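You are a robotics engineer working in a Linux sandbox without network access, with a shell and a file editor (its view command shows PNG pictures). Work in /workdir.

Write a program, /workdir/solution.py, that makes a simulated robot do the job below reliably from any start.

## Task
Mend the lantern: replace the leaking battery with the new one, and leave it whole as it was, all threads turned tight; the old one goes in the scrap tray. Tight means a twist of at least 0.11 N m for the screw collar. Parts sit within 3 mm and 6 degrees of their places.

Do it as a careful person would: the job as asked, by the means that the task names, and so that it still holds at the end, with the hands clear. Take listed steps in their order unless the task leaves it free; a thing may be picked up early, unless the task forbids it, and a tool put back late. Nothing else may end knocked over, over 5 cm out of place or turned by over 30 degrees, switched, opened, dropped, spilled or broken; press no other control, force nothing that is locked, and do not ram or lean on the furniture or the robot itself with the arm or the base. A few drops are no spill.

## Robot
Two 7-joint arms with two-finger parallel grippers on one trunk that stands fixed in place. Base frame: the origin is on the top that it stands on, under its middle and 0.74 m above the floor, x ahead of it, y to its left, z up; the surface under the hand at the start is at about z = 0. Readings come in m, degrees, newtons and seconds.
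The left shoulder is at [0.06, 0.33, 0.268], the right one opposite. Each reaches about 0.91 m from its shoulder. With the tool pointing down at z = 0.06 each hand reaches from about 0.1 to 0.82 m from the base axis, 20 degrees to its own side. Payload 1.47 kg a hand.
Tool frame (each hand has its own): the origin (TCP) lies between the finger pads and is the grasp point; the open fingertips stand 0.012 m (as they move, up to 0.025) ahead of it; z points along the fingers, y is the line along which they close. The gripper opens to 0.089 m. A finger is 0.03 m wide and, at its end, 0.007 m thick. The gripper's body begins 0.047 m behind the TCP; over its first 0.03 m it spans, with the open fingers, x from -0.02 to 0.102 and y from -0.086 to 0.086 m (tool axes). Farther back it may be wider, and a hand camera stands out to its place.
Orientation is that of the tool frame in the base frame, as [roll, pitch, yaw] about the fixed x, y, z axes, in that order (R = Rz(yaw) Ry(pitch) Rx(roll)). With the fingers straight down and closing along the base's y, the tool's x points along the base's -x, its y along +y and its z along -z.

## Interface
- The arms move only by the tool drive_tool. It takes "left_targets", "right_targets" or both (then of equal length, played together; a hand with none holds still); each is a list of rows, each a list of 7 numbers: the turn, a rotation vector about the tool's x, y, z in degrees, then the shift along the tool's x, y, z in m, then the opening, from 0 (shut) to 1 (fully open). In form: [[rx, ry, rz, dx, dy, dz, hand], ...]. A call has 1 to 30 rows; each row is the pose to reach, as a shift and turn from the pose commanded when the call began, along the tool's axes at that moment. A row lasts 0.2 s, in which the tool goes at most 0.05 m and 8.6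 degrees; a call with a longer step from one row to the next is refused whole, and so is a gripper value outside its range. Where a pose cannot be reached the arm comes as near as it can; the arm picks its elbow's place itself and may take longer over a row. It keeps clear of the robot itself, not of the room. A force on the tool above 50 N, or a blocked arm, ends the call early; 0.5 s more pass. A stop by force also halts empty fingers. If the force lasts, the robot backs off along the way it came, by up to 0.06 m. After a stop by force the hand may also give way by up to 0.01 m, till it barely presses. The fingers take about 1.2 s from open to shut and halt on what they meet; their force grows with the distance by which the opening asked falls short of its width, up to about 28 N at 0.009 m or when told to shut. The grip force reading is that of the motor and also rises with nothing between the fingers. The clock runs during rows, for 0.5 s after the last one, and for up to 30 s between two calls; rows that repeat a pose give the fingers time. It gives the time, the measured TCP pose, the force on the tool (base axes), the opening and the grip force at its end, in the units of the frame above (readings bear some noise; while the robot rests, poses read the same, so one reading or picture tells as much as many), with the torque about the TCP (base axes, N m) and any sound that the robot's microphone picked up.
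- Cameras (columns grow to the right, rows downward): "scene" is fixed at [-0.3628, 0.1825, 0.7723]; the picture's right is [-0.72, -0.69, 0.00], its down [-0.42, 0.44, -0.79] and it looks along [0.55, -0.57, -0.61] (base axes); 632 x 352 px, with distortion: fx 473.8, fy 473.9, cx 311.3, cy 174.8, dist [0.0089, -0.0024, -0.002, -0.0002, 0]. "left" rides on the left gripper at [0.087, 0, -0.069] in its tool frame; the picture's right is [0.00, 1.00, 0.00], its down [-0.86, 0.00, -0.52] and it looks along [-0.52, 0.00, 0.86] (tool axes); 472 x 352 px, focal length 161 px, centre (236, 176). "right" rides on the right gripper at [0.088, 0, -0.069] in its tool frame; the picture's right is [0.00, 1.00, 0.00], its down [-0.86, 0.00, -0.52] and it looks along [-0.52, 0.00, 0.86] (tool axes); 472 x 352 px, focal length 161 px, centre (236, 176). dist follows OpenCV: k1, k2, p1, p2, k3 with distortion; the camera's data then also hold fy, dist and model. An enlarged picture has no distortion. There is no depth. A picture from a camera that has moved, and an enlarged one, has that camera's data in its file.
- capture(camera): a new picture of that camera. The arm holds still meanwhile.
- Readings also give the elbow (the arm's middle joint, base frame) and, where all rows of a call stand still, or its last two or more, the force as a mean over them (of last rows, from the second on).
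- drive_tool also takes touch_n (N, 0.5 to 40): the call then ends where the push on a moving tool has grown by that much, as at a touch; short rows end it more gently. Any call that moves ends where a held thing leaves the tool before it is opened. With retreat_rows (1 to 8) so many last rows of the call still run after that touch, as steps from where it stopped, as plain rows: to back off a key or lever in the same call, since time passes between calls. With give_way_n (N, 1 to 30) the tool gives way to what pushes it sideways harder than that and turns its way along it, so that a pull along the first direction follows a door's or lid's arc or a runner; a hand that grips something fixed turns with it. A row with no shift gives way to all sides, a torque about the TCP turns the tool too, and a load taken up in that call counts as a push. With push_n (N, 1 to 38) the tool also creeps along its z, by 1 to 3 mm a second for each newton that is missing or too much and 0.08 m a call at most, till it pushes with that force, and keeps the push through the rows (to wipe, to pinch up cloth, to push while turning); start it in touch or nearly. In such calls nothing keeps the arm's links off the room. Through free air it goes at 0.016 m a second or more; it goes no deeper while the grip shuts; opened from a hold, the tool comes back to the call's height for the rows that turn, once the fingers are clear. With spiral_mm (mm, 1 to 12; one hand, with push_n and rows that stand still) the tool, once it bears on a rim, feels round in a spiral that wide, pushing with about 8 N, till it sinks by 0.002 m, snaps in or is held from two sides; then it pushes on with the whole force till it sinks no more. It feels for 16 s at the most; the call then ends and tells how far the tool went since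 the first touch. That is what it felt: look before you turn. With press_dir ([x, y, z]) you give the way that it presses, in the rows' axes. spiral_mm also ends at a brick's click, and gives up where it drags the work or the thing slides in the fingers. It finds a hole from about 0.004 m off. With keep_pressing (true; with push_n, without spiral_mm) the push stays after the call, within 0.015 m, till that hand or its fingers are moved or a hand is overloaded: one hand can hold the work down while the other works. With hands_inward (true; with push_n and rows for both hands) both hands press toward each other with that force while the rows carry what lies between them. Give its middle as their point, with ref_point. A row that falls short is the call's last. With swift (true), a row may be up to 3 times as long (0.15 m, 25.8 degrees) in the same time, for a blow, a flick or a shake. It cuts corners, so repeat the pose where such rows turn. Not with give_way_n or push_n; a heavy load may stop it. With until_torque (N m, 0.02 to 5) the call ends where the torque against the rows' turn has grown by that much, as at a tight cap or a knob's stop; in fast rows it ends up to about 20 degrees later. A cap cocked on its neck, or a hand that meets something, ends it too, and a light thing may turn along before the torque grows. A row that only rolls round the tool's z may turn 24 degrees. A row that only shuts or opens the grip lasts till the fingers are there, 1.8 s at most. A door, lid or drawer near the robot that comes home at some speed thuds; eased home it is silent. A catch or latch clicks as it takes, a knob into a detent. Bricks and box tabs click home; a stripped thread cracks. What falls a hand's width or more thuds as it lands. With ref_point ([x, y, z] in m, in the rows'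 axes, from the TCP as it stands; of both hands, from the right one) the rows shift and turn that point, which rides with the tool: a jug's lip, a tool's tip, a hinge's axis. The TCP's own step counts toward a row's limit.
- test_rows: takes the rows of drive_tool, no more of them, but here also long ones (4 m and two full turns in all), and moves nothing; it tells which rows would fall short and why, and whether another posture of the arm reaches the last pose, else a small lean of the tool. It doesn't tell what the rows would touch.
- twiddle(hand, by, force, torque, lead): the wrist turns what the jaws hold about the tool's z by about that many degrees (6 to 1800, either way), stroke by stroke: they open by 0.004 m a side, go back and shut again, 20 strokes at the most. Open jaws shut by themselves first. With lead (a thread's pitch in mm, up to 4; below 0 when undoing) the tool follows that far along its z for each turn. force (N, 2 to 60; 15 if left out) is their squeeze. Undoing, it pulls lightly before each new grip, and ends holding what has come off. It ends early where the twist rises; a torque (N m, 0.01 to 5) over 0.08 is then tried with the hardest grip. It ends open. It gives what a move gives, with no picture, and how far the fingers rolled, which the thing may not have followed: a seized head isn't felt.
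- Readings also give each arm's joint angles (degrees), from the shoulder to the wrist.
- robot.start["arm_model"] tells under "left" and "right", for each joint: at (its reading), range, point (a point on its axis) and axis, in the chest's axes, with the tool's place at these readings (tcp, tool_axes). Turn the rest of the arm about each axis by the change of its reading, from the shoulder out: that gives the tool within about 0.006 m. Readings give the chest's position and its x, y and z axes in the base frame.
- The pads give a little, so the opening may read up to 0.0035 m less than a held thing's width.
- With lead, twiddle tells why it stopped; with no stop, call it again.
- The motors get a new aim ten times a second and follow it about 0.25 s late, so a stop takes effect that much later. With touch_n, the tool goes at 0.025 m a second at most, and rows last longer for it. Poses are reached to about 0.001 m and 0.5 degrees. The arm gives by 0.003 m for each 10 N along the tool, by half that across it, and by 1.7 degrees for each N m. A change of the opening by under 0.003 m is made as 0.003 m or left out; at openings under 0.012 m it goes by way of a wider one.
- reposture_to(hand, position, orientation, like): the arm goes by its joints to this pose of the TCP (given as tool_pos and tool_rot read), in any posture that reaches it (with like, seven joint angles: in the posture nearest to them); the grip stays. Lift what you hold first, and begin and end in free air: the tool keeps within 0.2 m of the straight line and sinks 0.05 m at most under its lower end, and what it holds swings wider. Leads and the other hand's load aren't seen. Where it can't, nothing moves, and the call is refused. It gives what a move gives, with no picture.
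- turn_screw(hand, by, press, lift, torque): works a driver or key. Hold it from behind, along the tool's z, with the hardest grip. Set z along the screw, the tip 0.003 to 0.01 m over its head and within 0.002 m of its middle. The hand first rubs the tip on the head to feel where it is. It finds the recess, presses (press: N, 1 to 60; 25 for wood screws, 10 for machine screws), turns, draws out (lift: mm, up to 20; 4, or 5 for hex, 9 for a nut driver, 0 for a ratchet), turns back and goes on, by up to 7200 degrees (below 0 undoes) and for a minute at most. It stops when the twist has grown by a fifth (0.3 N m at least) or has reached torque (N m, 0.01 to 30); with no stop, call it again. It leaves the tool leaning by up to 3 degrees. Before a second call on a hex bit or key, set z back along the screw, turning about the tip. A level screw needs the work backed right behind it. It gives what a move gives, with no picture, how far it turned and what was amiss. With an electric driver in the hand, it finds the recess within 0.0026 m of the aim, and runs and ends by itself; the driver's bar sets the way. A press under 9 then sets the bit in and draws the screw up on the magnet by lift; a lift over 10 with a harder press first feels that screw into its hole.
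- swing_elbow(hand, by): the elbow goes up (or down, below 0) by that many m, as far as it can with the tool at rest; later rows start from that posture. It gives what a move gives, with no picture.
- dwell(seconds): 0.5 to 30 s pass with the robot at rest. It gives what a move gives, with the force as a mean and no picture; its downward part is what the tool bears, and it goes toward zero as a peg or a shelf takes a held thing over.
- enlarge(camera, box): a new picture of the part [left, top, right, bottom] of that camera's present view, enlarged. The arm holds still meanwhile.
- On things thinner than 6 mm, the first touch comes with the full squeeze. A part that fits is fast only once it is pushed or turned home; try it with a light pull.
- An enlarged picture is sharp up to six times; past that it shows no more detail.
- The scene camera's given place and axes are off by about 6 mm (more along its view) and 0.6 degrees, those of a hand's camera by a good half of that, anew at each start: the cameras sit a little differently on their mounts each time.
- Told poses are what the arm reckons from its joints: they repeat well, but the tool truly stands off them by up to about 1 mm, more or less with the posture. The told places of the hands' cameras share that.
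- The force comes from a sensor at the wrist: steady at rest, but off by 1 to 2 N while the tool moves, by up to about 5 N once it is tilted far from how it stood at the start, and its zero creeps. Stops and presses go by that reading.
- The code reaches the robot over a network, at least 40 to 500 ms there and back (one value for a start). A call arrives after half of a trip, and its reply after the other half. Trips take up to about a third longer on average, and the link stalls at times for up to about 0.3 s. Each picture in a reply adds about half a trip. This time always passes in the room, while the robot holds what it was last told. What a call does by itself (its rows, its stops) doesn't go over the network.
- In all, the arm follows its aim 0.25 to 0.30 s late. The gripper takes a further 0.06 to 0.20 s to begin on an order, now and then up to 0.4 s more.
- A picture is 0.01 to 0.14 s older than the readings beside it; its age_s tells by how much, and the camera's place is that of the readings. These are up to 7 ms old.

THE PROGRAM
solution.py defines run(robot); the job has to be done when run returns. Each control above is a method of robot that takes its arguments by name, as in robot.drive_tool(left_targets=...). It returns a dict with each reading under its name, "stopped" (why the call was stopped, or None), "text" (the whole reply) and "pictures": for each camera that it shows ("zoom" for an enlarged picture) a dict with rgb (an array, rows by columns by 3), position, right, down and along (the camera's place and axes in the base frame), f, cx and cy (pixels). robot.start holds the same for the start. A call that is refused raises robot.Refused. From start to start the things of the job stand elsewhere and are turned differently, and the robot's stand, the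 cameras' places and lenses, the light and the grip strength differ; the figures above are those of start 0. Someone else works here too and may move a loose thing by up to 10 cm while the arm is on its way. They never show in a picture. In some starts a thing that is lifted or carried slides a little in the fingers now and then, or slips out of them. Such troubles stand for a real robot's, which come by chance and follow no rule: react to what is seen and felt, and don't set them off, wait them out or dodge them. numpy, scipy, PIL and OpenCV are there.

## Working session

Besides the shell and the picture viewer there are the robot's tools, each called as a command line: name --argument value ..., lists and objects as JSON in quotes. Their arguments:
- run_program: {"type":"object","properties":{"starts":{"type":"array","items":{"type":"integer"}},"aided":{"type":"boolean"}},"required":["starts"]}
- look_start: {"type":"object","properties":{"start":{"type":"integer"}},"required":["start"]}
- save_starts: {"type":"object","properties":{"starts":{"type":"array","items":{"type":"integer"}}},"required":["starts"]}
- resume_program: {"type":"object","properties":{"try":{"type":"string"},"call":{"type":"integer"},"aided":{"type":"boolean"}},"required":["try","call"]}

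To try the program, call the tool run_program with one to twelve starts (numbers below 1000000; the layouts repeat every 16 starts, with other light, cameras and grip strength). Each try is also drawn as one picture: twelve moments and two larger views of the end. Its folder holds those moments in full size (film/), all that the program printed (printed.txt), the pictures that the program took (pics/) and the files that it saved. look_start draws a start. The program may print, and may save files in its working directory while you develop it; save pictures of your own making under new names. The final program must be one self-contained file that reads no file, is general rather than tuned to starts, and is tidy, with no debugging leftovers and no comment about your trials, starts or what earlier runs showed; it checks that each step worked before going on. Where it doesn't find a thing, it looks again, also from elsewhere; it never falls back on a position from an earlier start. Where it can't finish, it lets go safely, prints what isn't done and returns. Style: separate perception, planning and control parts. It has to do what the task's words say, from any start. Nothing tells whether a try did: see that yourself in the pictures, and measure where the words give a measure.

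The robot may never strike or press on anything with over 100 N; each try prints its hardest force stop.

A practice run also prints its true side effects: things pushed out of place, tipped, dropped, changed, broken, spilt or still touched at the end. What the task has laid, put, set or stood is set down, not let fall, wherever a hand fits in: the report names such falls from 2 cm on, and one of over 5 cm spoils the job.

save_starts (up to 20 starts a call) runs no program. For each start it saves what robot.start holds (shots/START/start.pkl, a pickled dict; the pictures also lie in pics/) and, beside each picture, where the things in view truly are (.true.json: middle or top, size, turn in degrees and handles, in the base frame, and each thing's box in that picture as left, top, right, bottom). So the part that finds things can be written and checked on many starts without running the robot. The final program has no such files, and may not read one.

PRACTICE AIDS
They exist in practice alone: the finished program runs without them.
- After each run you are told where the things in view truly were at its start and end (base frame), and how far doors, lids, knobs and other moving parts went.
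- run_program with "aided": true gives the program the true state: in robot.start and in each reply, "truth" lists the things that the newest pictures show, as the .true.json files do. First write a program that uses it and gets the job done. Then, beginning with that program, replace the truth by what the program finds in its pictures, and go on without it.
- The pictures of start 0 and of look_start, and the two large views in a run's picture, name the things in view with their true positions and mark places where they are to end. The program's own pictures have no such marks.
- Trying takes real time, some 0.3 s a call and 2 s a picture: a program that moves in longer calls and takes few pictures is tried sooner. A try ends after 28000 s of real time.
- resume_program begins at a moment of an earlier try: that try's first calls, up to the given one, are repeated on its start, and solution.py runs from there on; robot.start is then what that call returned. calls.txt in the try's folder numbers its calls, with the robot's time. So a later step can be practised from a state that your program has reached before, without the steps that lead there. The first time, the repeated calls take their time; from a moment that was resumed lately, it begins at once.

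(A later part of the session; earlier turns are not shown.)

```bash
cd /workdir && for s in 16 17 18 19 21 27 29; do echo "#### $s"; sed -n '/INJECT/,$p' runs/023_start$s/dbg.txt | grep -v "as much as was asked" | cut -c1-150 | awk '/bring \[.leaking/{exit} {print}' | head -14; done; tail -1 runs/023_start16/dbg.txt
```

```text
#### 16
INJECT tip lamp unit 0.83 height 0.125 [-57. -31.   0.]
the lamp unit has slipped out; trying again
== call 152 t=315 find ['lamp unit']
   fell back False 0.86
   see#26 lamp unit False 0.00 moved [0. 0.] err [41.5 21.1]
   see#29 lamp unit False 0.00 moved [90. -2.] err [41.5 21.1]
   see#31 lamp unit False 0.00 moved [102.  40.] err [41.5 21.1]
   see#33 lamp unit False 0.52 moved [57.3 40. ] err [41.5 21.1]
   see#35 lamp unit False 0.57 moved [55.4 16.2] err [41.5 21.1]
   see#37 lamp unit False 0.00 moved [ 48.5 -35.5] err [41.5 21.1]
   see#39 lamp unit False 0.51 moved [52. 48.] err [41.5 21.1]
   see#41 lamp unit False 0.00 moved [0. 0.] err [41.5 21.1]
   see#44 lamp unit False 0.46 moved [52. 24.] err [41.5 21.1]
   see#46 lamp unit False 0.00 moved [92. -4.] err [41.5 21.1]
#### 17
INJECT tip lamp unit 0.84 height 0.143 [-65.   1.   0.]
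   text t=288 drive_tool ['heard: thud']
the lamp unit has slipped out; trying again
== call 143 t=296 find ['lamp unit']
   fell back False 0.92
   see#26 lamp unit False 0.00 moved [0. 0.] err [ 4.  62.3]
   see#28 lamp unit True 0.81 moved [ 1.  -1.5] err [-1.   0.8]
#### 18
INJECT tip lamp unit 0.88 height 0.124 [62. 18.  0.]
   text t=301 drive_tool ['heard: thud']
the lamp unit has slipped out; trying again
== call 148 t=309 find ['lamp unit']
   fell back False 0.93
   see#26 lamp unit False 0.39 moved [0. 0.] err [  7.3 -15.2]
   see#28 lamp unit True 0.80 moved [ 0.8 -0.7] err [0.  0.2]
#### 19
INJECT tip lamp unit 0.83 height 0.125 [59. 27.  0.]
   text t=286 drive_tool ['heard: thud']
the lamp unit has slipped out; trying again
== call 147 t=294 find ['lamp unit']
   fell back False 0.88
   see#25 lamp unit True 0.82 moved [ 2.6 13.5] err [-0.1  0.2]
#### 21
INJECT tip lamp unit 0.90 height 0.123 [ 63. -15.   0.]
   text t=321 drive_tool ['heard: thud']
the lamp unit has slipped out; trying again
== call 147 t=329 find ['lamp unit']
   fell back False 0.87
   see#25 lamp unit True 0.64 moved [2.8 9.1] err [0.3 0.7]
#### 27
INJECT tip lamp unit 0.95 height 0.143 [64. 10.  0.]
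   text t=296 drive_tool ['heard: thud']
the lamp unit has slipped out; trying again
== call 147 t=304 find ['lamp unit']
   fell back False 0.86
   see#25 lamp unit True 0.71 moved [-3.9  6.3] err [-0.5  1. ]
#### 29
INJECT tip lamp unit 0.81 height 0.144 [  2. -65.   0.]
   text t=294 drive_tool ['heard: thud']
the lamp unit has slipped out; trying again
== call 149 t=301 find ['lamp unit']
   fell back False 0.90
   see#25 lamp unit True 0.86 moved [6.8 4.2] err [-0.4 -0.7]
lantern base [0.294, -0.373, 0.026] -122.0 0; screw collar [0.272, -0.518, 0.014] -134.0 0; lantern globe [0.272, -0.518, 0.031] -153.0 0; lantern hood [0.272, -0.518, 0.071] -153.0 0; lamp unit [0.335, -0.239, 0.023] -98.0 129; seal ring [0.331, -0.243, 0.021] -107.0 135; reflector [0.324, -0.239, 0.015] -98.0 137; new battery [0.159, -0.344, 0.031] 20.0 0; leaking battery [0.294, -0.373, 0.039] -122.0 0; 
```

```bash
cd /workdir; ls; wc -l src/*; cat src/05_parts.py
```

```text
build.py
bundle.py
dbg.py
dev.py
e_twist.py
ed.py
exp.py
inj1.py
inj2.py
kin.py
mont.py
old
old2
old3
pics
runs
shots
solution.py
src
start0
stats.py
t1.py
t2.py
t3.py
t4.py
t5.py
t6.py
t7.py
t8.py
tab.py
xlib.py
yaws.py
   58 src/00_head.py
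  110 src/05_parts.py
  192 src/10_edges.py
  101 src/12_survey.py
  141 src/14_camera.py
  102 src/20_kin.py
   73 src/21_scene.py
  325 src/22_plan.py
  103 src/30_control.py
  627 src/40_job.py
 1832 total


# ---------------------------------------------------------------------------
# The lantern's parts
# ---------------------------------------------------------------------------

@dataclass(eq=False)
class Shape:
    """A solid of revolution, by (radius, height) pairs in mm: its outline, and its sharp rings."""

    outline: list
    rings: list

    def __post_init__(self):
        self.outline, self.rings = np.array(self.outline) / 1000, np.array(self.rings) / 1000
        self.radius, self.top = self.outline.max(axis=0)
        self.bottom = self.outline[0, 1]

    def radius_at(self, heights):
        return np.interp(heights, self.outline[:, 1], self.outline[:, 0], left=0.0, right=0.0)


@dataclass(eq=False)
class Part:
    """A thing of the job. Heights count from its own foot, but for `seat` and `entry`."""

    name: str
    signs: list            # (colour, there or not, inner radius, outer radius, height), in mm
    shape: Shape           # as it stands on the table
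    hanging: Shape = None  # as it hangs in the fingers or sits in the lantern
    least_vote: float = 0.05   # how well the signs must agree
    least_edges: float = 0.62  # the share of its edges that must be found
    width: float = 0.0     # between the fingers
    lowest: float = 0.0    # the fingers stay above this
    seat: float = 0.0      # the height of its foot in the lantern
    entry: float = 0.0     # the height of its foot where it begins to fit

    def __post_init__(self):
        self.hanging = self.hanging or self.shape


@dataclass(eq=False)
class Fallen:
    """How a part lies on its side. Lengths count along it from its foot."""

    shapes: list        # those that it may have, as its loose pieces slide
    signs: list         # as those of a part, round the place under its mark
    bands: list         # (colour, from, to), in mm
    mark: float
    grips: tuple        # where the fingers may take it; the last is for standing it up
    height: float       # of the middle of its foot over the table
    droop: float = 0.0  # of its top end
    least_vote: float = 0.15
    least_edges: float = 0.55


def top_shape(collar):
    """Globe and hood, with the collar's lower edge at this height."""
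    hood = [(29.3, 62), (29.3, 71), (8, 81), (8, 85), (6, 87)]
    rings = [(29.4, collar), (29.4, collar + 28), (23.7, collar + 28)]
    return Shape(rings + [(23.7, 62)] + hood, rings + hood)


def lamp_shape(slide):
    """The lamp unit, with its seal ring and reflector slid this far up it."""
    seal, reflector = [(25.4, 3 + slide), (25.4, 11 + slide)], (20.2, 30 + 0.6 * slide)
    outline = [(25.4, 0), seal[1], (20.2, 11 + slide), reflector, (8, reflector[1] + 5), (8, 55), (6, 59)]
    return Shape(outline, [(25.4, 0), (25.4, 3)] * (slide > 0) + [*seal, outline[2], reflector, outline[-1]])


def fallen_cell(colour):
    return Fallen([CELL], [(colour, True, 0, 11, 24), (colour, False, 40, 50, 16)],
                  [("red", 48, 56), (colour, 3, 40)], mark=0.03, grips=(0.014, 0.03, 0.044),
                  height=CELL.radius, least_vote=0.25, least_edges=0.62)


CELL = Shape([(16.4, 0), (16.4, 58), (15, 59)], [(16.4, 0.5), (16.4, 46), (15, 59), (3.7, 60.3)])
CELL_TOP = [("red", True, 4, 12, 59), ("red", False, 22, 30, 59)]

BASE = Part("lantern", [("green", True, 34, 46, 6), ("green", False, 58, 68, 5)],
            Shape([(51, 0), (51, 5), (30.8, 8), (30.8, 40), (25.4, 40), (25.4, 52)],
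                  [(51, 5), (30.8, 8), (30.8, 40), (25.4, 40), (25.4, 52), (18.3, 52)]),
            least_vote=0.15, least_edges=0.45)
TRAY = Part("scrap tray", [("red", True, 0, 42, 17), ("red", False, 72, 88, 17)], Shape([(70, 0), (70, 30)], []),
            least_vote=0.4)
OLD = Part("leaking battery", CELL_TOP, CELL, width=0.0327, lowest=0.046, seat=0.0085, entry=0.052)
NEW = replace(OLD, name="new battery", signs=CELL_TOP + [("blue", True, 0, 14, 10)])
LAMP = Part("lamp unit", [("red", True, 21, 26, 8), ("red", False, 0, 14, 32), ("red", False, 34, 42, 8)],
            lamp_shape(0), width=0.0159, lowest=0.038, seat=0.052, entry=0.069)
TOP = Part("top", [("green", True, 10, 24, 73), ("green", False, 38, 48, 71)], top_shape(0), top_shape(-20),
           width=0.0585, lowest=0.054, seat=0.063, entry=0.085)

MENDED = [NEW, LAMP, TOP]
FALLEN = {
    OLD: fallen_cell("brown"),
    NEW: fallen_cell("blue"),
    LAMP: Fallen([lamp_shape(slide) for slide in range(1, 14)],
                 [("red", True, 0, 9, 42), ("red", False, 38, 48, 30)], [("red", 3, 22)],
                 mark=0.012, grips=(0.06,), height=0.0275, droop=17.0),
    TOP: Fallen([top_shape(collar) for collar in range(-20, 35, 2)],
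                [("green", True, 0, 12, 45), ("green", False, 42, 52, 30)], [("green", 63, 70)],
                mark=0.071, grips=(0.072,), height=0.0293, least_edges=0.43),
}

CELL_LENGTH = 0.0612
LANTERN_HEIGHT = TOP.seat + TOP.shape.top
TRAY_FLOOR = 0.004
COLLAR_WIDTH, COLLAR_GRIP_HEIGHT = 0.0588, 0.0645
THREAD_PITCH, THREAD_TURN = 0.002, 1080.0
TIGHT_TWIST = 0.11
```

```bash
cd /workdir; cat src/40_job.py
```

```text
# ---------------------------------------------------------------------------
# The job
# ---------------------------------------------------------------------------

FRONT_STATIONS = [(-25, 0, 10), (0, 0, 10), (25, 0, 10)]
SIDE_STATIONS = [(50, 0, 10), (75, 0, 10), (100, 0, 10), (75, -50, -25)]
MOST_STEPS = 45  # about ten do the job if nothing goes wrong


def must(done, doing):
    if not done:
        raise Setback(f"the hand was stopped while {doing}")


@dataclass
class Hold:
    """A part in the fingers: its pose in the tool frame, the tilt at which it was taken, and its width there."""

    part: Part
    pos: np.ndarray
    rot: np.ndarray
    tilt: float
    width: float
    raising: bool = False  # it lay, and can be stood up from this grip

    def body(self, hand):
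        return Body(self.part.hanging, hand.pos + hand.rot @ self.pos, hand.rot @ self.rot)

    def tool_pose(self, place, heading):
        """The tool's pose that stands the part at a place, as upright as the table leaves room for."""
        rot = tool_axes(heading, min(75.0, np.degrees(np.arctan2(self.rot[0, 2], -self.rot[2, 2]))))
        return place - rot @ self.pos, rot


class Job:
    """The work of one arm on the lantern."""

    def __init__(self, robot, side):
        self.hand = Hand(robot, side)
        self.camera = Camera(robot, self.hand)
        self.arm = Arm(robot.start, side)
        self.planner = Planner(self.arm, Arm(robot.start, "left" if side == "right" else "right"))
        self.scene = Scene()
        self.grid = table_grid(self.arm.foot + [0.1, 0.0, 0.0], 0.42)
        self.tint = self.bare = self.hold = None

    # Getting about

    def rise(self):
        """From the start, go up and to the first station."""
        self.hand.move(np.array([*self.hand.pos[:2], 0.36]))
        pos, rot = self.planner.station(0.0)
        self.hand.reposture(pos, rot, self.arm.posture(pos[None], rot[None])[0][0])

    def travel(self, goal):
        """Take the empty hand to a posture; False if no way there is open."""
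        for attempt in range(3):
            routes = self.planner.routes(self.hand.joints, goal, self.hand.opening, self.scene.bodies())
            if len(routes) <= attempt:
                break
            pos, rot, _, _ = self.arm.forward(np.array(routes[attempt]))
            if all(self.hand.reposture(*stop) for stop in zip(pos, rot, routes[attempt])):
                return True
        return False

    def withdraw(self, azimuth=0.0):
        pos, rot = self.planner.station(azimuth)
        return self.travel(self.arm.posture(pos[None], rot[None])[0][0])

    def shift(self, pos):
        """Go straight to a place without turning the hand; False if that way is not open."""
        hand = self.hand
        poses = line(hand.aim_pos, hand.aim_rot, pos, hand.aim_rot, 0.02)
        _, strain = self.planner.trace(hand.joints[None], poses[-1::-2][::-1], hand.opening,
                                       apart(self.scene.bodies(), hand.pos))
        return np.isfinite(strain[0]) and hand.drive(poses)

    # Finding things

    def survey(self, stations, in_depth=False):
        """Views of the work place; in depth, they come in pairs."""
        must(self.withdraw(stations[0][0]), "going up")
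        views = []
        for station in stations:
            pos, rot = self.planner.station(*station)
            for aside in (-0.022, 0.022) if in_depth else (0.0,):
                must(self.hand.move(pos - self.arm.outward * aside * rot[:, 1], rot), "looking round")
                views.append(self.camera.wide())
        return views

    def explore(self, last_resort):
        """Find the lantern, the new battery and the tray, and what stands in the way.

        Only an arm with the work beside it is sure to have room there, so it first looks from the front.
        """
        views = self.survey(FRONT_STATIONS, in_depth=True)
        near = self.grid[np.linalg.norm(self.grid - self.arm.foot, axis=-1) < 0.3][::7]
        if last_resort or likely_places(views, table_tint(views, near), BASE, self.grid):
            views += self.survey(SIDE_STATIONS, in_depth=True)
        self.tint = table_tint(views, near)
        tall = tall_points(zip(views[::2], views[1::2]))
        self.scene = Scene()
        for part in (BASE, NEW, TRAY):
            for place in likely_places(views, self.tint, part, self.grid)[:1]:
                self.scene.places[part] = place
                tall = tall[np.linalg.norm((tall - place)[:, :2], axis=1) > part.shape.radius + 0.03]
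        self.planner.note_tall(tall)
        if BASE not in self.scene.places:
            raise Setback(f"the lantern is not in sight of the {self.hand.side} arm")
        self.bare = bare_table(views, self.tint, self.grid, self.scene.places[BASE])
        self.scene.missing = [NEW] + [TRAY] * (TRAY not in self.scene.places)

    def calibrate(self):
        """Learn how the camera sits on the hand, from views of the lantern from several sides."""
        lantern = self.scene.group(BASE)
        views = [self.camera.close(lantern, 0.025)
                 for joints in self.planner.outlooks(lantern[0].pos, self.scene.bodies()) if self.travel(joints)]
        if len(views) < 2:
            raise Setback("the lantern cannot be looked at")
        lantern, found, error = fit_mount(views, lantern)
        if found < ENOUGH_EDGES + 0.17:
            raise Setback("the views of the lantern do not agree")
        self.camera.mount = self.camera.mount.adjusted(error)
        self.scene.places[BASE] = lantern[0].pos

    def prepare(self, last_resort):
        """Look the work place over; False if this arm does not make out the lantern."""
        try:
            self.explore(last_resort)
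            self.calibrate()
            return True
        except Setback as setback:
            print(f"{setback}; looking again")
            self.withdraw()
            return False

    def held_bodies(self):
        return [self.hold.body(self.hand)] if self.hold else []

    def confirm(self, part, place):
        """Look closely whether a loose part or the base is near a place, and note where and how."""
        scene = self.scene
        group, others = scene.group(part, place), scene.bodies(but=part) + self.held_bodies()
        seen, found = fit_standing(self.camera.close(group), group, others)
        if found > part.least_edges:
            scene.places[part] = seen
            scene.lying.pop(part, None)
            return True
        if part in FALLEN:
            others = [body for body in others if body.shape is not TRAY.shape]
            body = fit_lying(self.camera.close(group, 0.035), self.tint, FALLEN[part], place, others)
            if body:
                scene.places[part] = np.array([*body.at(FALLEN[part].mark)[:2], place[2]])
                scene.lying[part] = body
                return True
        return False

    def candidates(self, part, views, grid):
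        """Places where the views hint at a thing, and where no other one is known to stand."""
        others = [body.pos for body in self.scene.bodies(but=part) if body.shape is not TRAY.shape]
        places = likely_places(views, self.tint, part, grid)
        if part in FALLEN:
            places += likely_places(views, self.tint, FALLEN[part], grid)
        return [place for place in places
                if part is TRAY or all(np.linalg.norm((place - other)[:2]) > 0.028 for other in others)]

    def spot(self, part):
        """Look for a thing from where the hand is; True if it is seen."""
        last = self.scene.places[part]
        if part is not TRAY and self.confirm(part, last):
            return True
        for place in self.candidates(part, [without(self.camera.wide(), self.held_bodies())], table_grid(last, 0.14)):
            if part is TRAY:
                self.scene.places[TRAY] = place
                return True
            in_tray = np.linalg.norm(place - self.scene.places.get(TRAY, UP)) < 0.05
            if self.confirm(part, place + in_tray * TRAY_FLOOR * UP):
                return True
        return False

    def glance_about(self, part):
        """Look for a thing from a few places nearby, with the held part kept upright."""
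        middle, heading = np.array([*self.hand.pos[:2], 0.27]), self.hand.heading
        places = [middle] + [middle + 0.07 * level(heading + aside) for aside in (0, 70, -70)]
        return any(self.shift(place) and self.spot(part) for place in places)

    def look_for(self, part):
        """Look for a thing from several sides of where it was, and then over the whole work place."""
        def guesses():
            if part in self.scene.places:
                yield self.scene.places[part]
            for _ in range(2):
                yield from self.candidates(part, self.survey(FRONT_STATIONS + SIDE_STATIONS), self.grid)

        for place in guesses():
            self.scene.places[part] = place
            for joints in self.planner.outlooks(place * [1, 1, 0], self.scene.bodies()):
                if self.travel(joints) and self.spot(part):
                    return
        raise Trouble(f"the {part.name} cannot be found")

    def fell_back(self, part):
        """Look whether a part that was lost near the lantern sits in it again, and note it if so."""
        scene, base = self.scene, self.scene.places[BASE]
        has_room = part not in (BASE, TRAY) and all(each.seat < part.seat for each in scene.stack)
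        if not has_room or np.linalg.norm(scene.places.get(part, UP) - base) > 0.1:
            return False
        scene.stack.append(part)
        *others, body = scene.group(BASE)
        for joints in self.planner.outlooks(base, scene.bodies()):
            if self.travel(joints):
                view = self.camera.close([body])
                seen, found = fit_standing(view, [body], others)
                seated = found > part.least_edges and np.linalg.norm(seen - body.pos) < 0.004
                if seated and bears_sign(view, self.tint, part, seen):
                    del scene.places[part]
                    return True
        scene.stack.pop()
        return False

    def find(self, part):
        if not (self.glance_about(part) if self.hold else self.fell_back(part)):
            if self.hold:
                self.bring(self.hold.part, None)
            self.look_for(part)
        self.scene.missing.remove(part)

    def still_there(self, part, tolerance=0.012):
        """Look at a part that the hand has come to; it is a setback if it is gone or has moved."""
        scene = self.scene
        before, lay = scene.place(part), part in scene.lying
        if not self.spot(scene.whole(part)):
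            scene.miss(part)
            raise Setback(f"the {part.name} is not where it was")
        if np.linalg.norm(scene.place(part) - before) > tolerance or lay != (part in scene.lying):
            raise Setback(f"the {part.name} has moved")
        return scene.place(part)

    # The collar

    def reach_collar(self):
        """Bring the open fingers round the collar."""
        hand, place = self.hand, self.scene.places[BASE]
        hand.grip(FULL_OPENING)
        for sweep in self.planner.sweeps(place, self.scene.bodies())[:12]:
            turns = np.linspace(-1, 1, 7) * sweep.half
            way = [collar_pose(place, sweep.middle + turn, sweep.tilt) for turn in (0, *turns[2::-1], *turns[1:])]
            if self.travel(sweep.joints) and hand.can_follow(way):
                break
        else:
            raise Setback("the collar cannot be reached")
        if np.linalg.norm(self.still_there(BASE) - place) < 0.0025:
            self.scene.places[BASE] = place  # as seen from above, which tells it better
        pose = collar_pose(self.scene.places[BASE], sweep.middle, sweep.tilt)
        if not (hand.move(pose[0] - 0.075 * pose[1][:, 2], pose[1]) and hand.move(*pose, touch_n=6)):
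            self.leave_collar(sweep)
            raise Setback("something is in the way of the collar")
        hand.trim(*pose)
        return sweep

    def leave_collar(self, sweep):
        hand, place = self.hand, self.scene.places[BASE]
        hand.grip(FULL_OPENING)
        if abs(wrapped(hand.heading - sweep.middle)) > 2:
            hand.drive(self.swing(sweep, hand.heading, sweep.middle))
        hand.move(*collar_pose(place, sweep.middle, sweep.tilt, Sweep.BACK), step=0.025)

    def swing(self, sweep, first, last, pitch=0.0, push=0.0, step=8.4):
        """Poses round the collar from one heading to another, following the thread's pitch."""
        turn = wrapped(last - first)
        return [collar_pose(self.scene.places[BASE] + (pitch * share * turn / 360 - push) * UP,
                            first + share * turn, sweep.tilt) for share in eased(abs(turn) / step)]

    def stroke(self, sweep, turn, push=0.001):
        """Take a new grip on the collar and turn it; pushed down, the base holds fast on the table."""
        hand, first, last, firm = self.hand, sweep.middle - turn / 2, sweep.middle + turn / 2, push > 0.001
        back = self.swing(sweep, hand.heading, first)
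        poses = [(hand.aim_pos, hand.aim_rot, COLLAR_WIDTH + 0.012), *back, back[-1], (*back[-1], 0.0)]
        poses += self.swing(sweep, first, first, push=push) * (4 if firm else 1)
        poses += self.swing(sweep, first, last, THREAD_PITCH, push, 3.0 if firm else 5.5)
        self.scene.collar = "turning"
        must(hand.drive(poses), "turning the collar")
        if not hand.holds(COLLAR_WIDTH):
            self.scene.miss(BASE)
            raise Setback("the collar is not in the fingers")
        self.scene.undone += turn

    def collar_is_free(self):
        """Lift the collar a little: while its thread holds, the whole lantern comes along."""
        hand, pos = self.hand, self.hand.aim_pos
        hand.move(pos + 0.005 * UP, step=0.005)
        lifted = hand.load()
        hand.move(pos + 0.0005 * UP, step=0.005)
        hand.grip(COLLAR_WIDTH + 0.012)
        return lifted - hand.load() < 3.0

    def collar_twist(self):
        """The twist with which the last stroke ended, against the open hand in the same posture."""
        hand, place = self.hand, self.scene.places[BASE]
        gripped = hand.twist(place)
        hand.grip(COLLAR_WIDTH + 0.012)
        opened = hand.twist(place)
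        hand.rest()
        return gripped - (opened + hand.twist(place)) / 2

    def undo_collar(self):
        scene, sweep = self.scene, self.reach_collar()
        try:
            self.stroke(sweep, 30.0, push=0.003)
            while scene.undone < THREAD_TURN + 10 or not self.collar_is_free():
                if scene.undone > 2.5 * THREAD_TURN:
                    raise Trouble("the collar does not come undone")
                self.stroke(sweep, 2 * sweep.half, push=0.003 if scene.undone > 1.3 * THREAD_TURN else 0.001)
            scene.collar, scene.undone = "free", THREAD_TURN
        finally:
            self.leave_collar(sweep)

    def tighten_collar(self):
< truncated 41 characters > strokes toward the end, till the twist is well over what is asked."""
        scene, sweep, twists = self.scene, self.reach_collar(), [0.0] * 3
        try:
            while twists[-1] < 3.2 * TIGHT_TWIST and min(twists[-3:]) < 1.3 * TIGHT_TWIST:
                if scene.undone < -1.2 * THREAD_TURN:
                    scene.misfit, scene.undone = True, THREAD_TURN
                    raise Setback("the collar's thread does not take")
                if twists[-1] > TIGHT_TWIST:
                    self.stroke(sweep, -7.0, push=0.002)
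                elif scene.undone - 2 * sweep.half < 0.12 * THREAD_TURN:
                    self.stroke(sweep, -20.0, push=0.002)
                else:
                    self.stroke(sweep, -2 * sweep.half)
                twists.append(self.collar_twist())
            if scene.undone > 0.35 * THREAD_TURN:
                scene.misfit = True
                raise Setback("the collar binds before it is down")
            scene.collar, scene.undone = "tight", 0.0
        finally:
            self.leave_collar(sweep)

    # Moving parts

    def destinations(self, part, goal):
        if goal:
            return [self.scene.places[goal] + (part.seat if goal is BASE else TRAY_FLOOR) * UP]
        return self.planner.parking_spots(self.grid, self.bare, self.scene.places[BASE], self.scene.bodies())

    def come_over(self, part, goal):
        """Bring the hand above a part, so that it can take it to the goal; gives the plan and the place there."""
        hand, place, bodies = self.hand, self.scene.place(part), self.scene.bodies_without(part)
        turn = -self.scene.spins[part] if goal is BASE and part in self.scene.spins else None
        hand.grip(approach_opening(part))
        for target in self.destinations(part, goal):
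            tried = set()
            for plan in self.planner.transfers(part, place, target, bodies, turn):
                if (plan.tilt, plan.first_bearing) in tried or len(tried) > 7:
                    continue
                tried.add((plan.tilt, plan.first_bearing))
                way = self.planner.arc(place, target, plan.first_bearing, plan.last_bearing, np.linspace(0, 1, 5))
                way = [(place, way[0][1])] + [(spot + plan.height * UP, to) for spot, to in way] + [(target, way[-1][1])]
                if self.travel(plan.joints) and hand.can_follow([grip_pose(part, *stop, plan.tilt) for stop in way]):
                    return plan, target
        raise Setback(f"there is no way to move the {part.name}")

    def take(self, part, plan):
        hand, scene, heading = self.hand, self.scene, self.hand.heading
        place = self.still_there(part)
        pos, rot = grip_pose(part, place, heading, plan.tilt)
        must(hand.move(pos + 0.8 * plan.hover * UP, rot) and hand.move(pos, rot, touch_n=5), f"coming to the {part.name}")
        if self.camera.would_show(scene.group(part), scene.bodies(but=part)):
            place = self.still_there(part, 0.006)
        hand.trim(*grip_pose(part, place, heading, plan.tilt))
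        spin = Rotation.from_euler("z", scene.spins.get(part, 0.0), degrees=True).as_matrix()
        hold = Hold(part, (place - hand.pos) @ hand.rot, hand.rot.T @ spin, plan.tilt, part.width)
        pos, before = hand.aim_pos, hand.load()
        hand.grip(0.0)
        if not hand.holds(part.width):
            scene.miss(part)
            raise Setback(f"the {part.name} is not in the fingers")
        hand.move(pos + 0.008 * UP, step=0.008)
        if hand.load() - before > 3.5:
            hand.move(pos, step=0.008)
            scene.collar = "turning" if part is TOP else scene.collar
            raise Setback(f"the {part.name} does not come off")
        self.hold, scene.misfit = hold, False
        scene.remove(part)

    def feel_hold(self):
        if not self.hand.holds(self.hold.width):
            raise Setback(f"the {self.hold.part.name} has slipped out")

    def check_hold(self):
        """See that the part is still in the fingers, and how it sits there."""
        self.feel_hold()
        hand, hold = self.hand, self.hold
        believed = hold.body(hand)
        seen = fit_held(self.camera.close([believed]), believed, hand.pos, hand.rot)
        if seen is not None:
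            hold.pos, hold.rot = (seen.pos - hand.pos) @ hand.rot, hand.rot.T @ seen.rot

    def carry(self, target, straighten):
        """Take the held part to above a place; with `straighten`, turned as it was in the lantern."""
        hand, hold, planner = self.hand, self.hold, self.planner
        self.feel_hold()
        body = hold.body(hand)
        held = wrapped(hand.heading - planner.azimuth(body.pos)), hold.tilt, hand.joints
        turn = -heading_of(body.rot[:, 0]) if straighten else None
        for plan in planner.transfers(hold.part, body.pos, target, self.scene.bodies(), turn, held)[:6]:
            sweep = abs(wrapped(planner.azimuth(target) - planner.azimuth(body.pos)))
            steps = max(np.linalg.norm((target - body.pos)[:2]) / 0.025,
                        (sweep + abs(plan.last_bearing - plan.first_bearing)) / 7.0)
            way = planner.arc(body.pos, target, plan.first_bearing, plan.last_bearing, [0.0, *eased(steps)])
            poses = [hold.tool_pose(place + plan.height * UP, heading) for place, heading in way]
            if hand.can_follow(poses[:-1:3] + poses[-1:]):
                done = hand.drive(line(hand.aim_pos, hand.aim_rot, *poses[0], 0.02) + poses[1:])
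                self.feel_hold()
                must(done, f"carrying the {hold.part.name}")
                return True
        return False

    def lower(self, place, heading):
        """Lower the held part until it rests; False if that is not at the place's height."""
        hand, hold = self.hand, self.hold
        if hand.move(*hold.tool_pose(place + 0.003 * UP, heading), touch_n=8):
            hand.move(*hold.tool_pose(place - 0.005 * UP, heading), step=0.001, touch_n=3)
        self.feel_hold()
        if abs(hold.body(hand).pos[2] - place[2]) > 0.003:
            self.check_hold()
        return abs(hold.body(hand).pos[2] - place[2]) < 0.003

    def release(self):
        hand, part = self.hand, self.hold.part
        if part not in (OLD, NEW):
            self.scene.spins[part] = heading_of(self.hold.body(hand).rot[:, 0])
        hand.grip(approach_opening(self.hold))
        self.hold = None
        must(hand.move(hand.aim_pos + (part.shape.top - part.lowest + 0.035) * UP, step=0.02), "drawing back")

    def set_down(self, place):
        hand, hold, heading = self.hand, self.hold, self.hand.heading
        self.check_hold()
        above = hold.tool_pose(place + (0.012 - hold.part.hanging.bottom) * UP, heading)
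        if not (hand.move(*above, touch_n=4) and self.lower(place, heading)):
            self.bare[np.linalg.norm(self.grid - place, axis=-1) < 0.06] = 0.0
            raise Setback(f"the {hold.part.name} finds no footing")
        self.scene.places[hold.part] = np.array([*hold.body(hand).pos[:2], place[2]])
        self.release()

    def fit_in(self):
        """Put the held part into the lantern, which it hangs above."""
        hand, hold, heading = self.hand, self.hold, self.hand.heading
        part = hold.part
        for aside in np.vstack([np.zeros((2, 3)), 0.0015 * level(np.array([0.0, 120.0, 240.0]))]):
            above = hold.tool_pose(self.scene.places[BASE] + (part.entry + 0.012) * UP, heading)
            must(hand.move(*above, touch_n=5), f"bringing the {part.name} to the lantern")
            self.check_hold()
            base = self.still_there(BASE) + aside
            hand.trim(*hold.tool_pose(base + (part.entry + 0.005) * UP, heading))
            if self.lower(base + part.seat * UP, heading):
                self.scene.stack.append(part)
                return self.release()
        raise Setback(f"the {part.name} does not go in")

    def bring(self, part, goal):
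        """Move a part into the BASE, into the TRAY, or else to a free place on the table."""
        if part in self.scene.lying:
            return self.recover(part, goal if goal is TRAY else None)
        targets = self.destinations(part, goal)
        if not self.hold:
            plan, target = self.come_over(part, goal)
            self.take(part, plan)
            targets = [target] if goal else [target] + targets
        straighten = goal is BASE and part in self.scene.spins
        target = next((target for target in targets if self.carry(target, straighten)), None)
        if target is None and not goal:
            raise Trouble(f"there is no place for the {part.name}")
        if target is None:
            self.bring(part, None)
            raise Setback(f"the {part.name} needs another grip")
        if goal:
            self.check_hold()
            target = self.still_there(goal, 0.02) + target[2] * UP
        if goal is BASE:
            self.fit_in()
        else:
            self.set_down(target)
        self.still_there(part)

    # Parts that have fallen over

    def pinch_lying(self, pinch):
        """From above it, try one grip on a lying part; False if anything else is in the way or in the fingers."""
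        hand = self.hand
        self.still_there(pinch.part)
        pos, rot = pinch.pose(self.scene.lying[pinch.part])
        if hand.move(pos + 0.1 * UP, rot) and hand.move(pos, rot, touch_n=4):
            hand.grip(0.0)
            if abs(hand.opening - pinch.width) < 0.0015:
                return True
            hand.grip(pinch.width + 0.012)
        hand.move(pos + 0.14 * UP, rot)
        return False

    def take_lying(self, part):
        hand, scene = self.hand, self.scene
        pinches = self.planner.pinches(part, scene.lying[part], scene.bodies(but=part))
        if not pinches:
            raise Trouble(f"the {part.name} lies out of reach")
        for pinch, joints in pinches:
            hand.grip(pinch.width + 0.012)
            if self.travel(joints) and self.pinch_lying(pinch):
                break
        else:
            raise Setback(f"there is no room to take the {part.name}")
        body = scene.lying[part]
        self.hold = Hold(part, (body.pos - hand.pos) @ hand.rot, hand.rot.T @ body.rot,
                         pinch.tilt, pinch.width, pinch.raising)
        scene.remove(part)
        must(hand.move(hand.aim_pos + 0.16 * UP, step=0.02), f"lifting the {part.name}")
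        self.feel_hold()

    def lay_down(self, place):
        """Lower a part that was taken lying till it touches; how it then comes to rest has to be seen."""
        hand, hold = self.hand, self.hold
        rot = hold.tool_pose(place, hand.heading)[1] if hold.raising else hand.aim_rot
        body = Body(hold.part.shape, rot @ hold.pos, rot @ hold.rot)
        pos = place - [*body.at(FALLEN[hold.part].mark)[:2], body.hull(0.0)[:, 2].min()]
        if hand.move(pos + 0.04 * UP, rot, touch_n=5):
            hand.move(pos - 0.008 * UP, step=0.003, touch_n=3)
        self.scene.places[hold.part] = place
        self.scene.miss(hold.part)
        self.release()

    def recover(self, part, goal):
        """Lay a lying part in the tray, or stand it on a free place; failing that, lay it where it has room."""
        if not self.hold:
            self.take_lying(part)
        hand, hold = self.hand, self.hold
        tilts = [hold.tilt + lean for lean in ([90] if hold.raising else [0, -13, 13, -25, 25])]
        bearing = 0.0 if hold.raising else hand.heading - heading_of(hold.body(hand).rot[:, 2])
        perches = self.planner.perches(self.destinations(part, goal), tilts, bearing, self.scene.bodies())
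        place = next((spot for spot, joints in perches if self.travel(joints)), None)
        self.check_hold()
        if place is None:
            raise Trouble(f"there is no place for the {part.name}")
        self.lay_down(self.still_there(goal, 0.02) + TRAY_FLOOR * UP if goal else place)

    # The whole

    def inspect(self):
        """Look once more at the lantern and at the leaking battery."""
        self.look_for(BASE)
        put = self.scene.places[OLD]
        self.look_for(OLD)
        if np.linalg.norm(self.scene.places[OLD] - put) > 0.005:
            self.look_for(TRAY)
        self.scene.inspected = not self.scene.not_done()

    def step(self):
        """Do what the state of things calls for next."""
        scene = self.scene
        part = self.hold.part if self.hold else None if scene.missing else scene.next_part()
        if scene.missing:
            self.find(scene.missing[0])
        elif part is TOP and part in scene.stack and scene.collar != "free":
            self.undo_collar()
        elif part:
            self.bring(part, scene.goal(part))
        elif scene.collar != "tight":
            self.tighten_collar()
        else:
            self.inspect()

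    def get_clear(self):
        """After a setback, free the fingers of whatever they do not rightly hold, and go up."""
        hand = self.hand
        if self.hold and not hand.holds(self.hold.width):
            self.scene.places[self.hold.part] = self.hold.body(hand).at(0.03) * [1, 1, 0]
            self.scene.miss(self.hold.part)
            self.hold = None
        if not self.hold and hand.aim_opening == 0.0:
            hand.grip(min(FULL_OPENING, hand.opening + 0.024))
        if hand.rot[2, 2] < -0.6:
            hand.move(hand.aim_pos + max(0.0, (0.24 if self.hold else 0.19) - hand.pos[2]) * UP, step=0.02)

    def mend(self):
        for _ in range(MOST_STEPS):
            try:
                self.step()
            except Setback as setback:
                print(f"{setback}; trying again")
                self.get_clear()
            if self.scene.inspected:
                return
        raise Trouble("too many attempts have failed")

    def finish(self):
        """Set down what is still held, and take the hand away."""
        for _ in range(3):
            self.get_clear()
            with suppress(Setback, Trouble):
                if self.hold:
                    self.bring(self.hold.part, None)
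        if self.hold:
            self.hand.move(self.hand.aim_pos * [1, 1, 0], touch_n=3)
            with suppress(Setback):
                self.release()
        self.withdraw()


def run(robot):
    first = likely_side(robot.start)
    jobs = [Job(robot, side) for side in sorted(("left", "right"), key=lambda side: side != first)]
    for job in reversed(jobs):
        job.rise()
    turns = [(jobs[0], False), (jobs[1], False), (jobs[0], True), (jobs[1], False)]
    job = next((job for job, last_resort in turns if job.prepare(last_resort)), None)
    if job is None:
        print("Not done: the lantern was not found, so nothing was touched.")
        return
    try:
        job.mend()
    except Trouble as trouble:
        print(f"Given up: {trouble}.")
    job.finish()
    left = job.scene.not_done()
    print("Not done: " + "; ".join(left) + "." if left else "The lantern is mended.")
```

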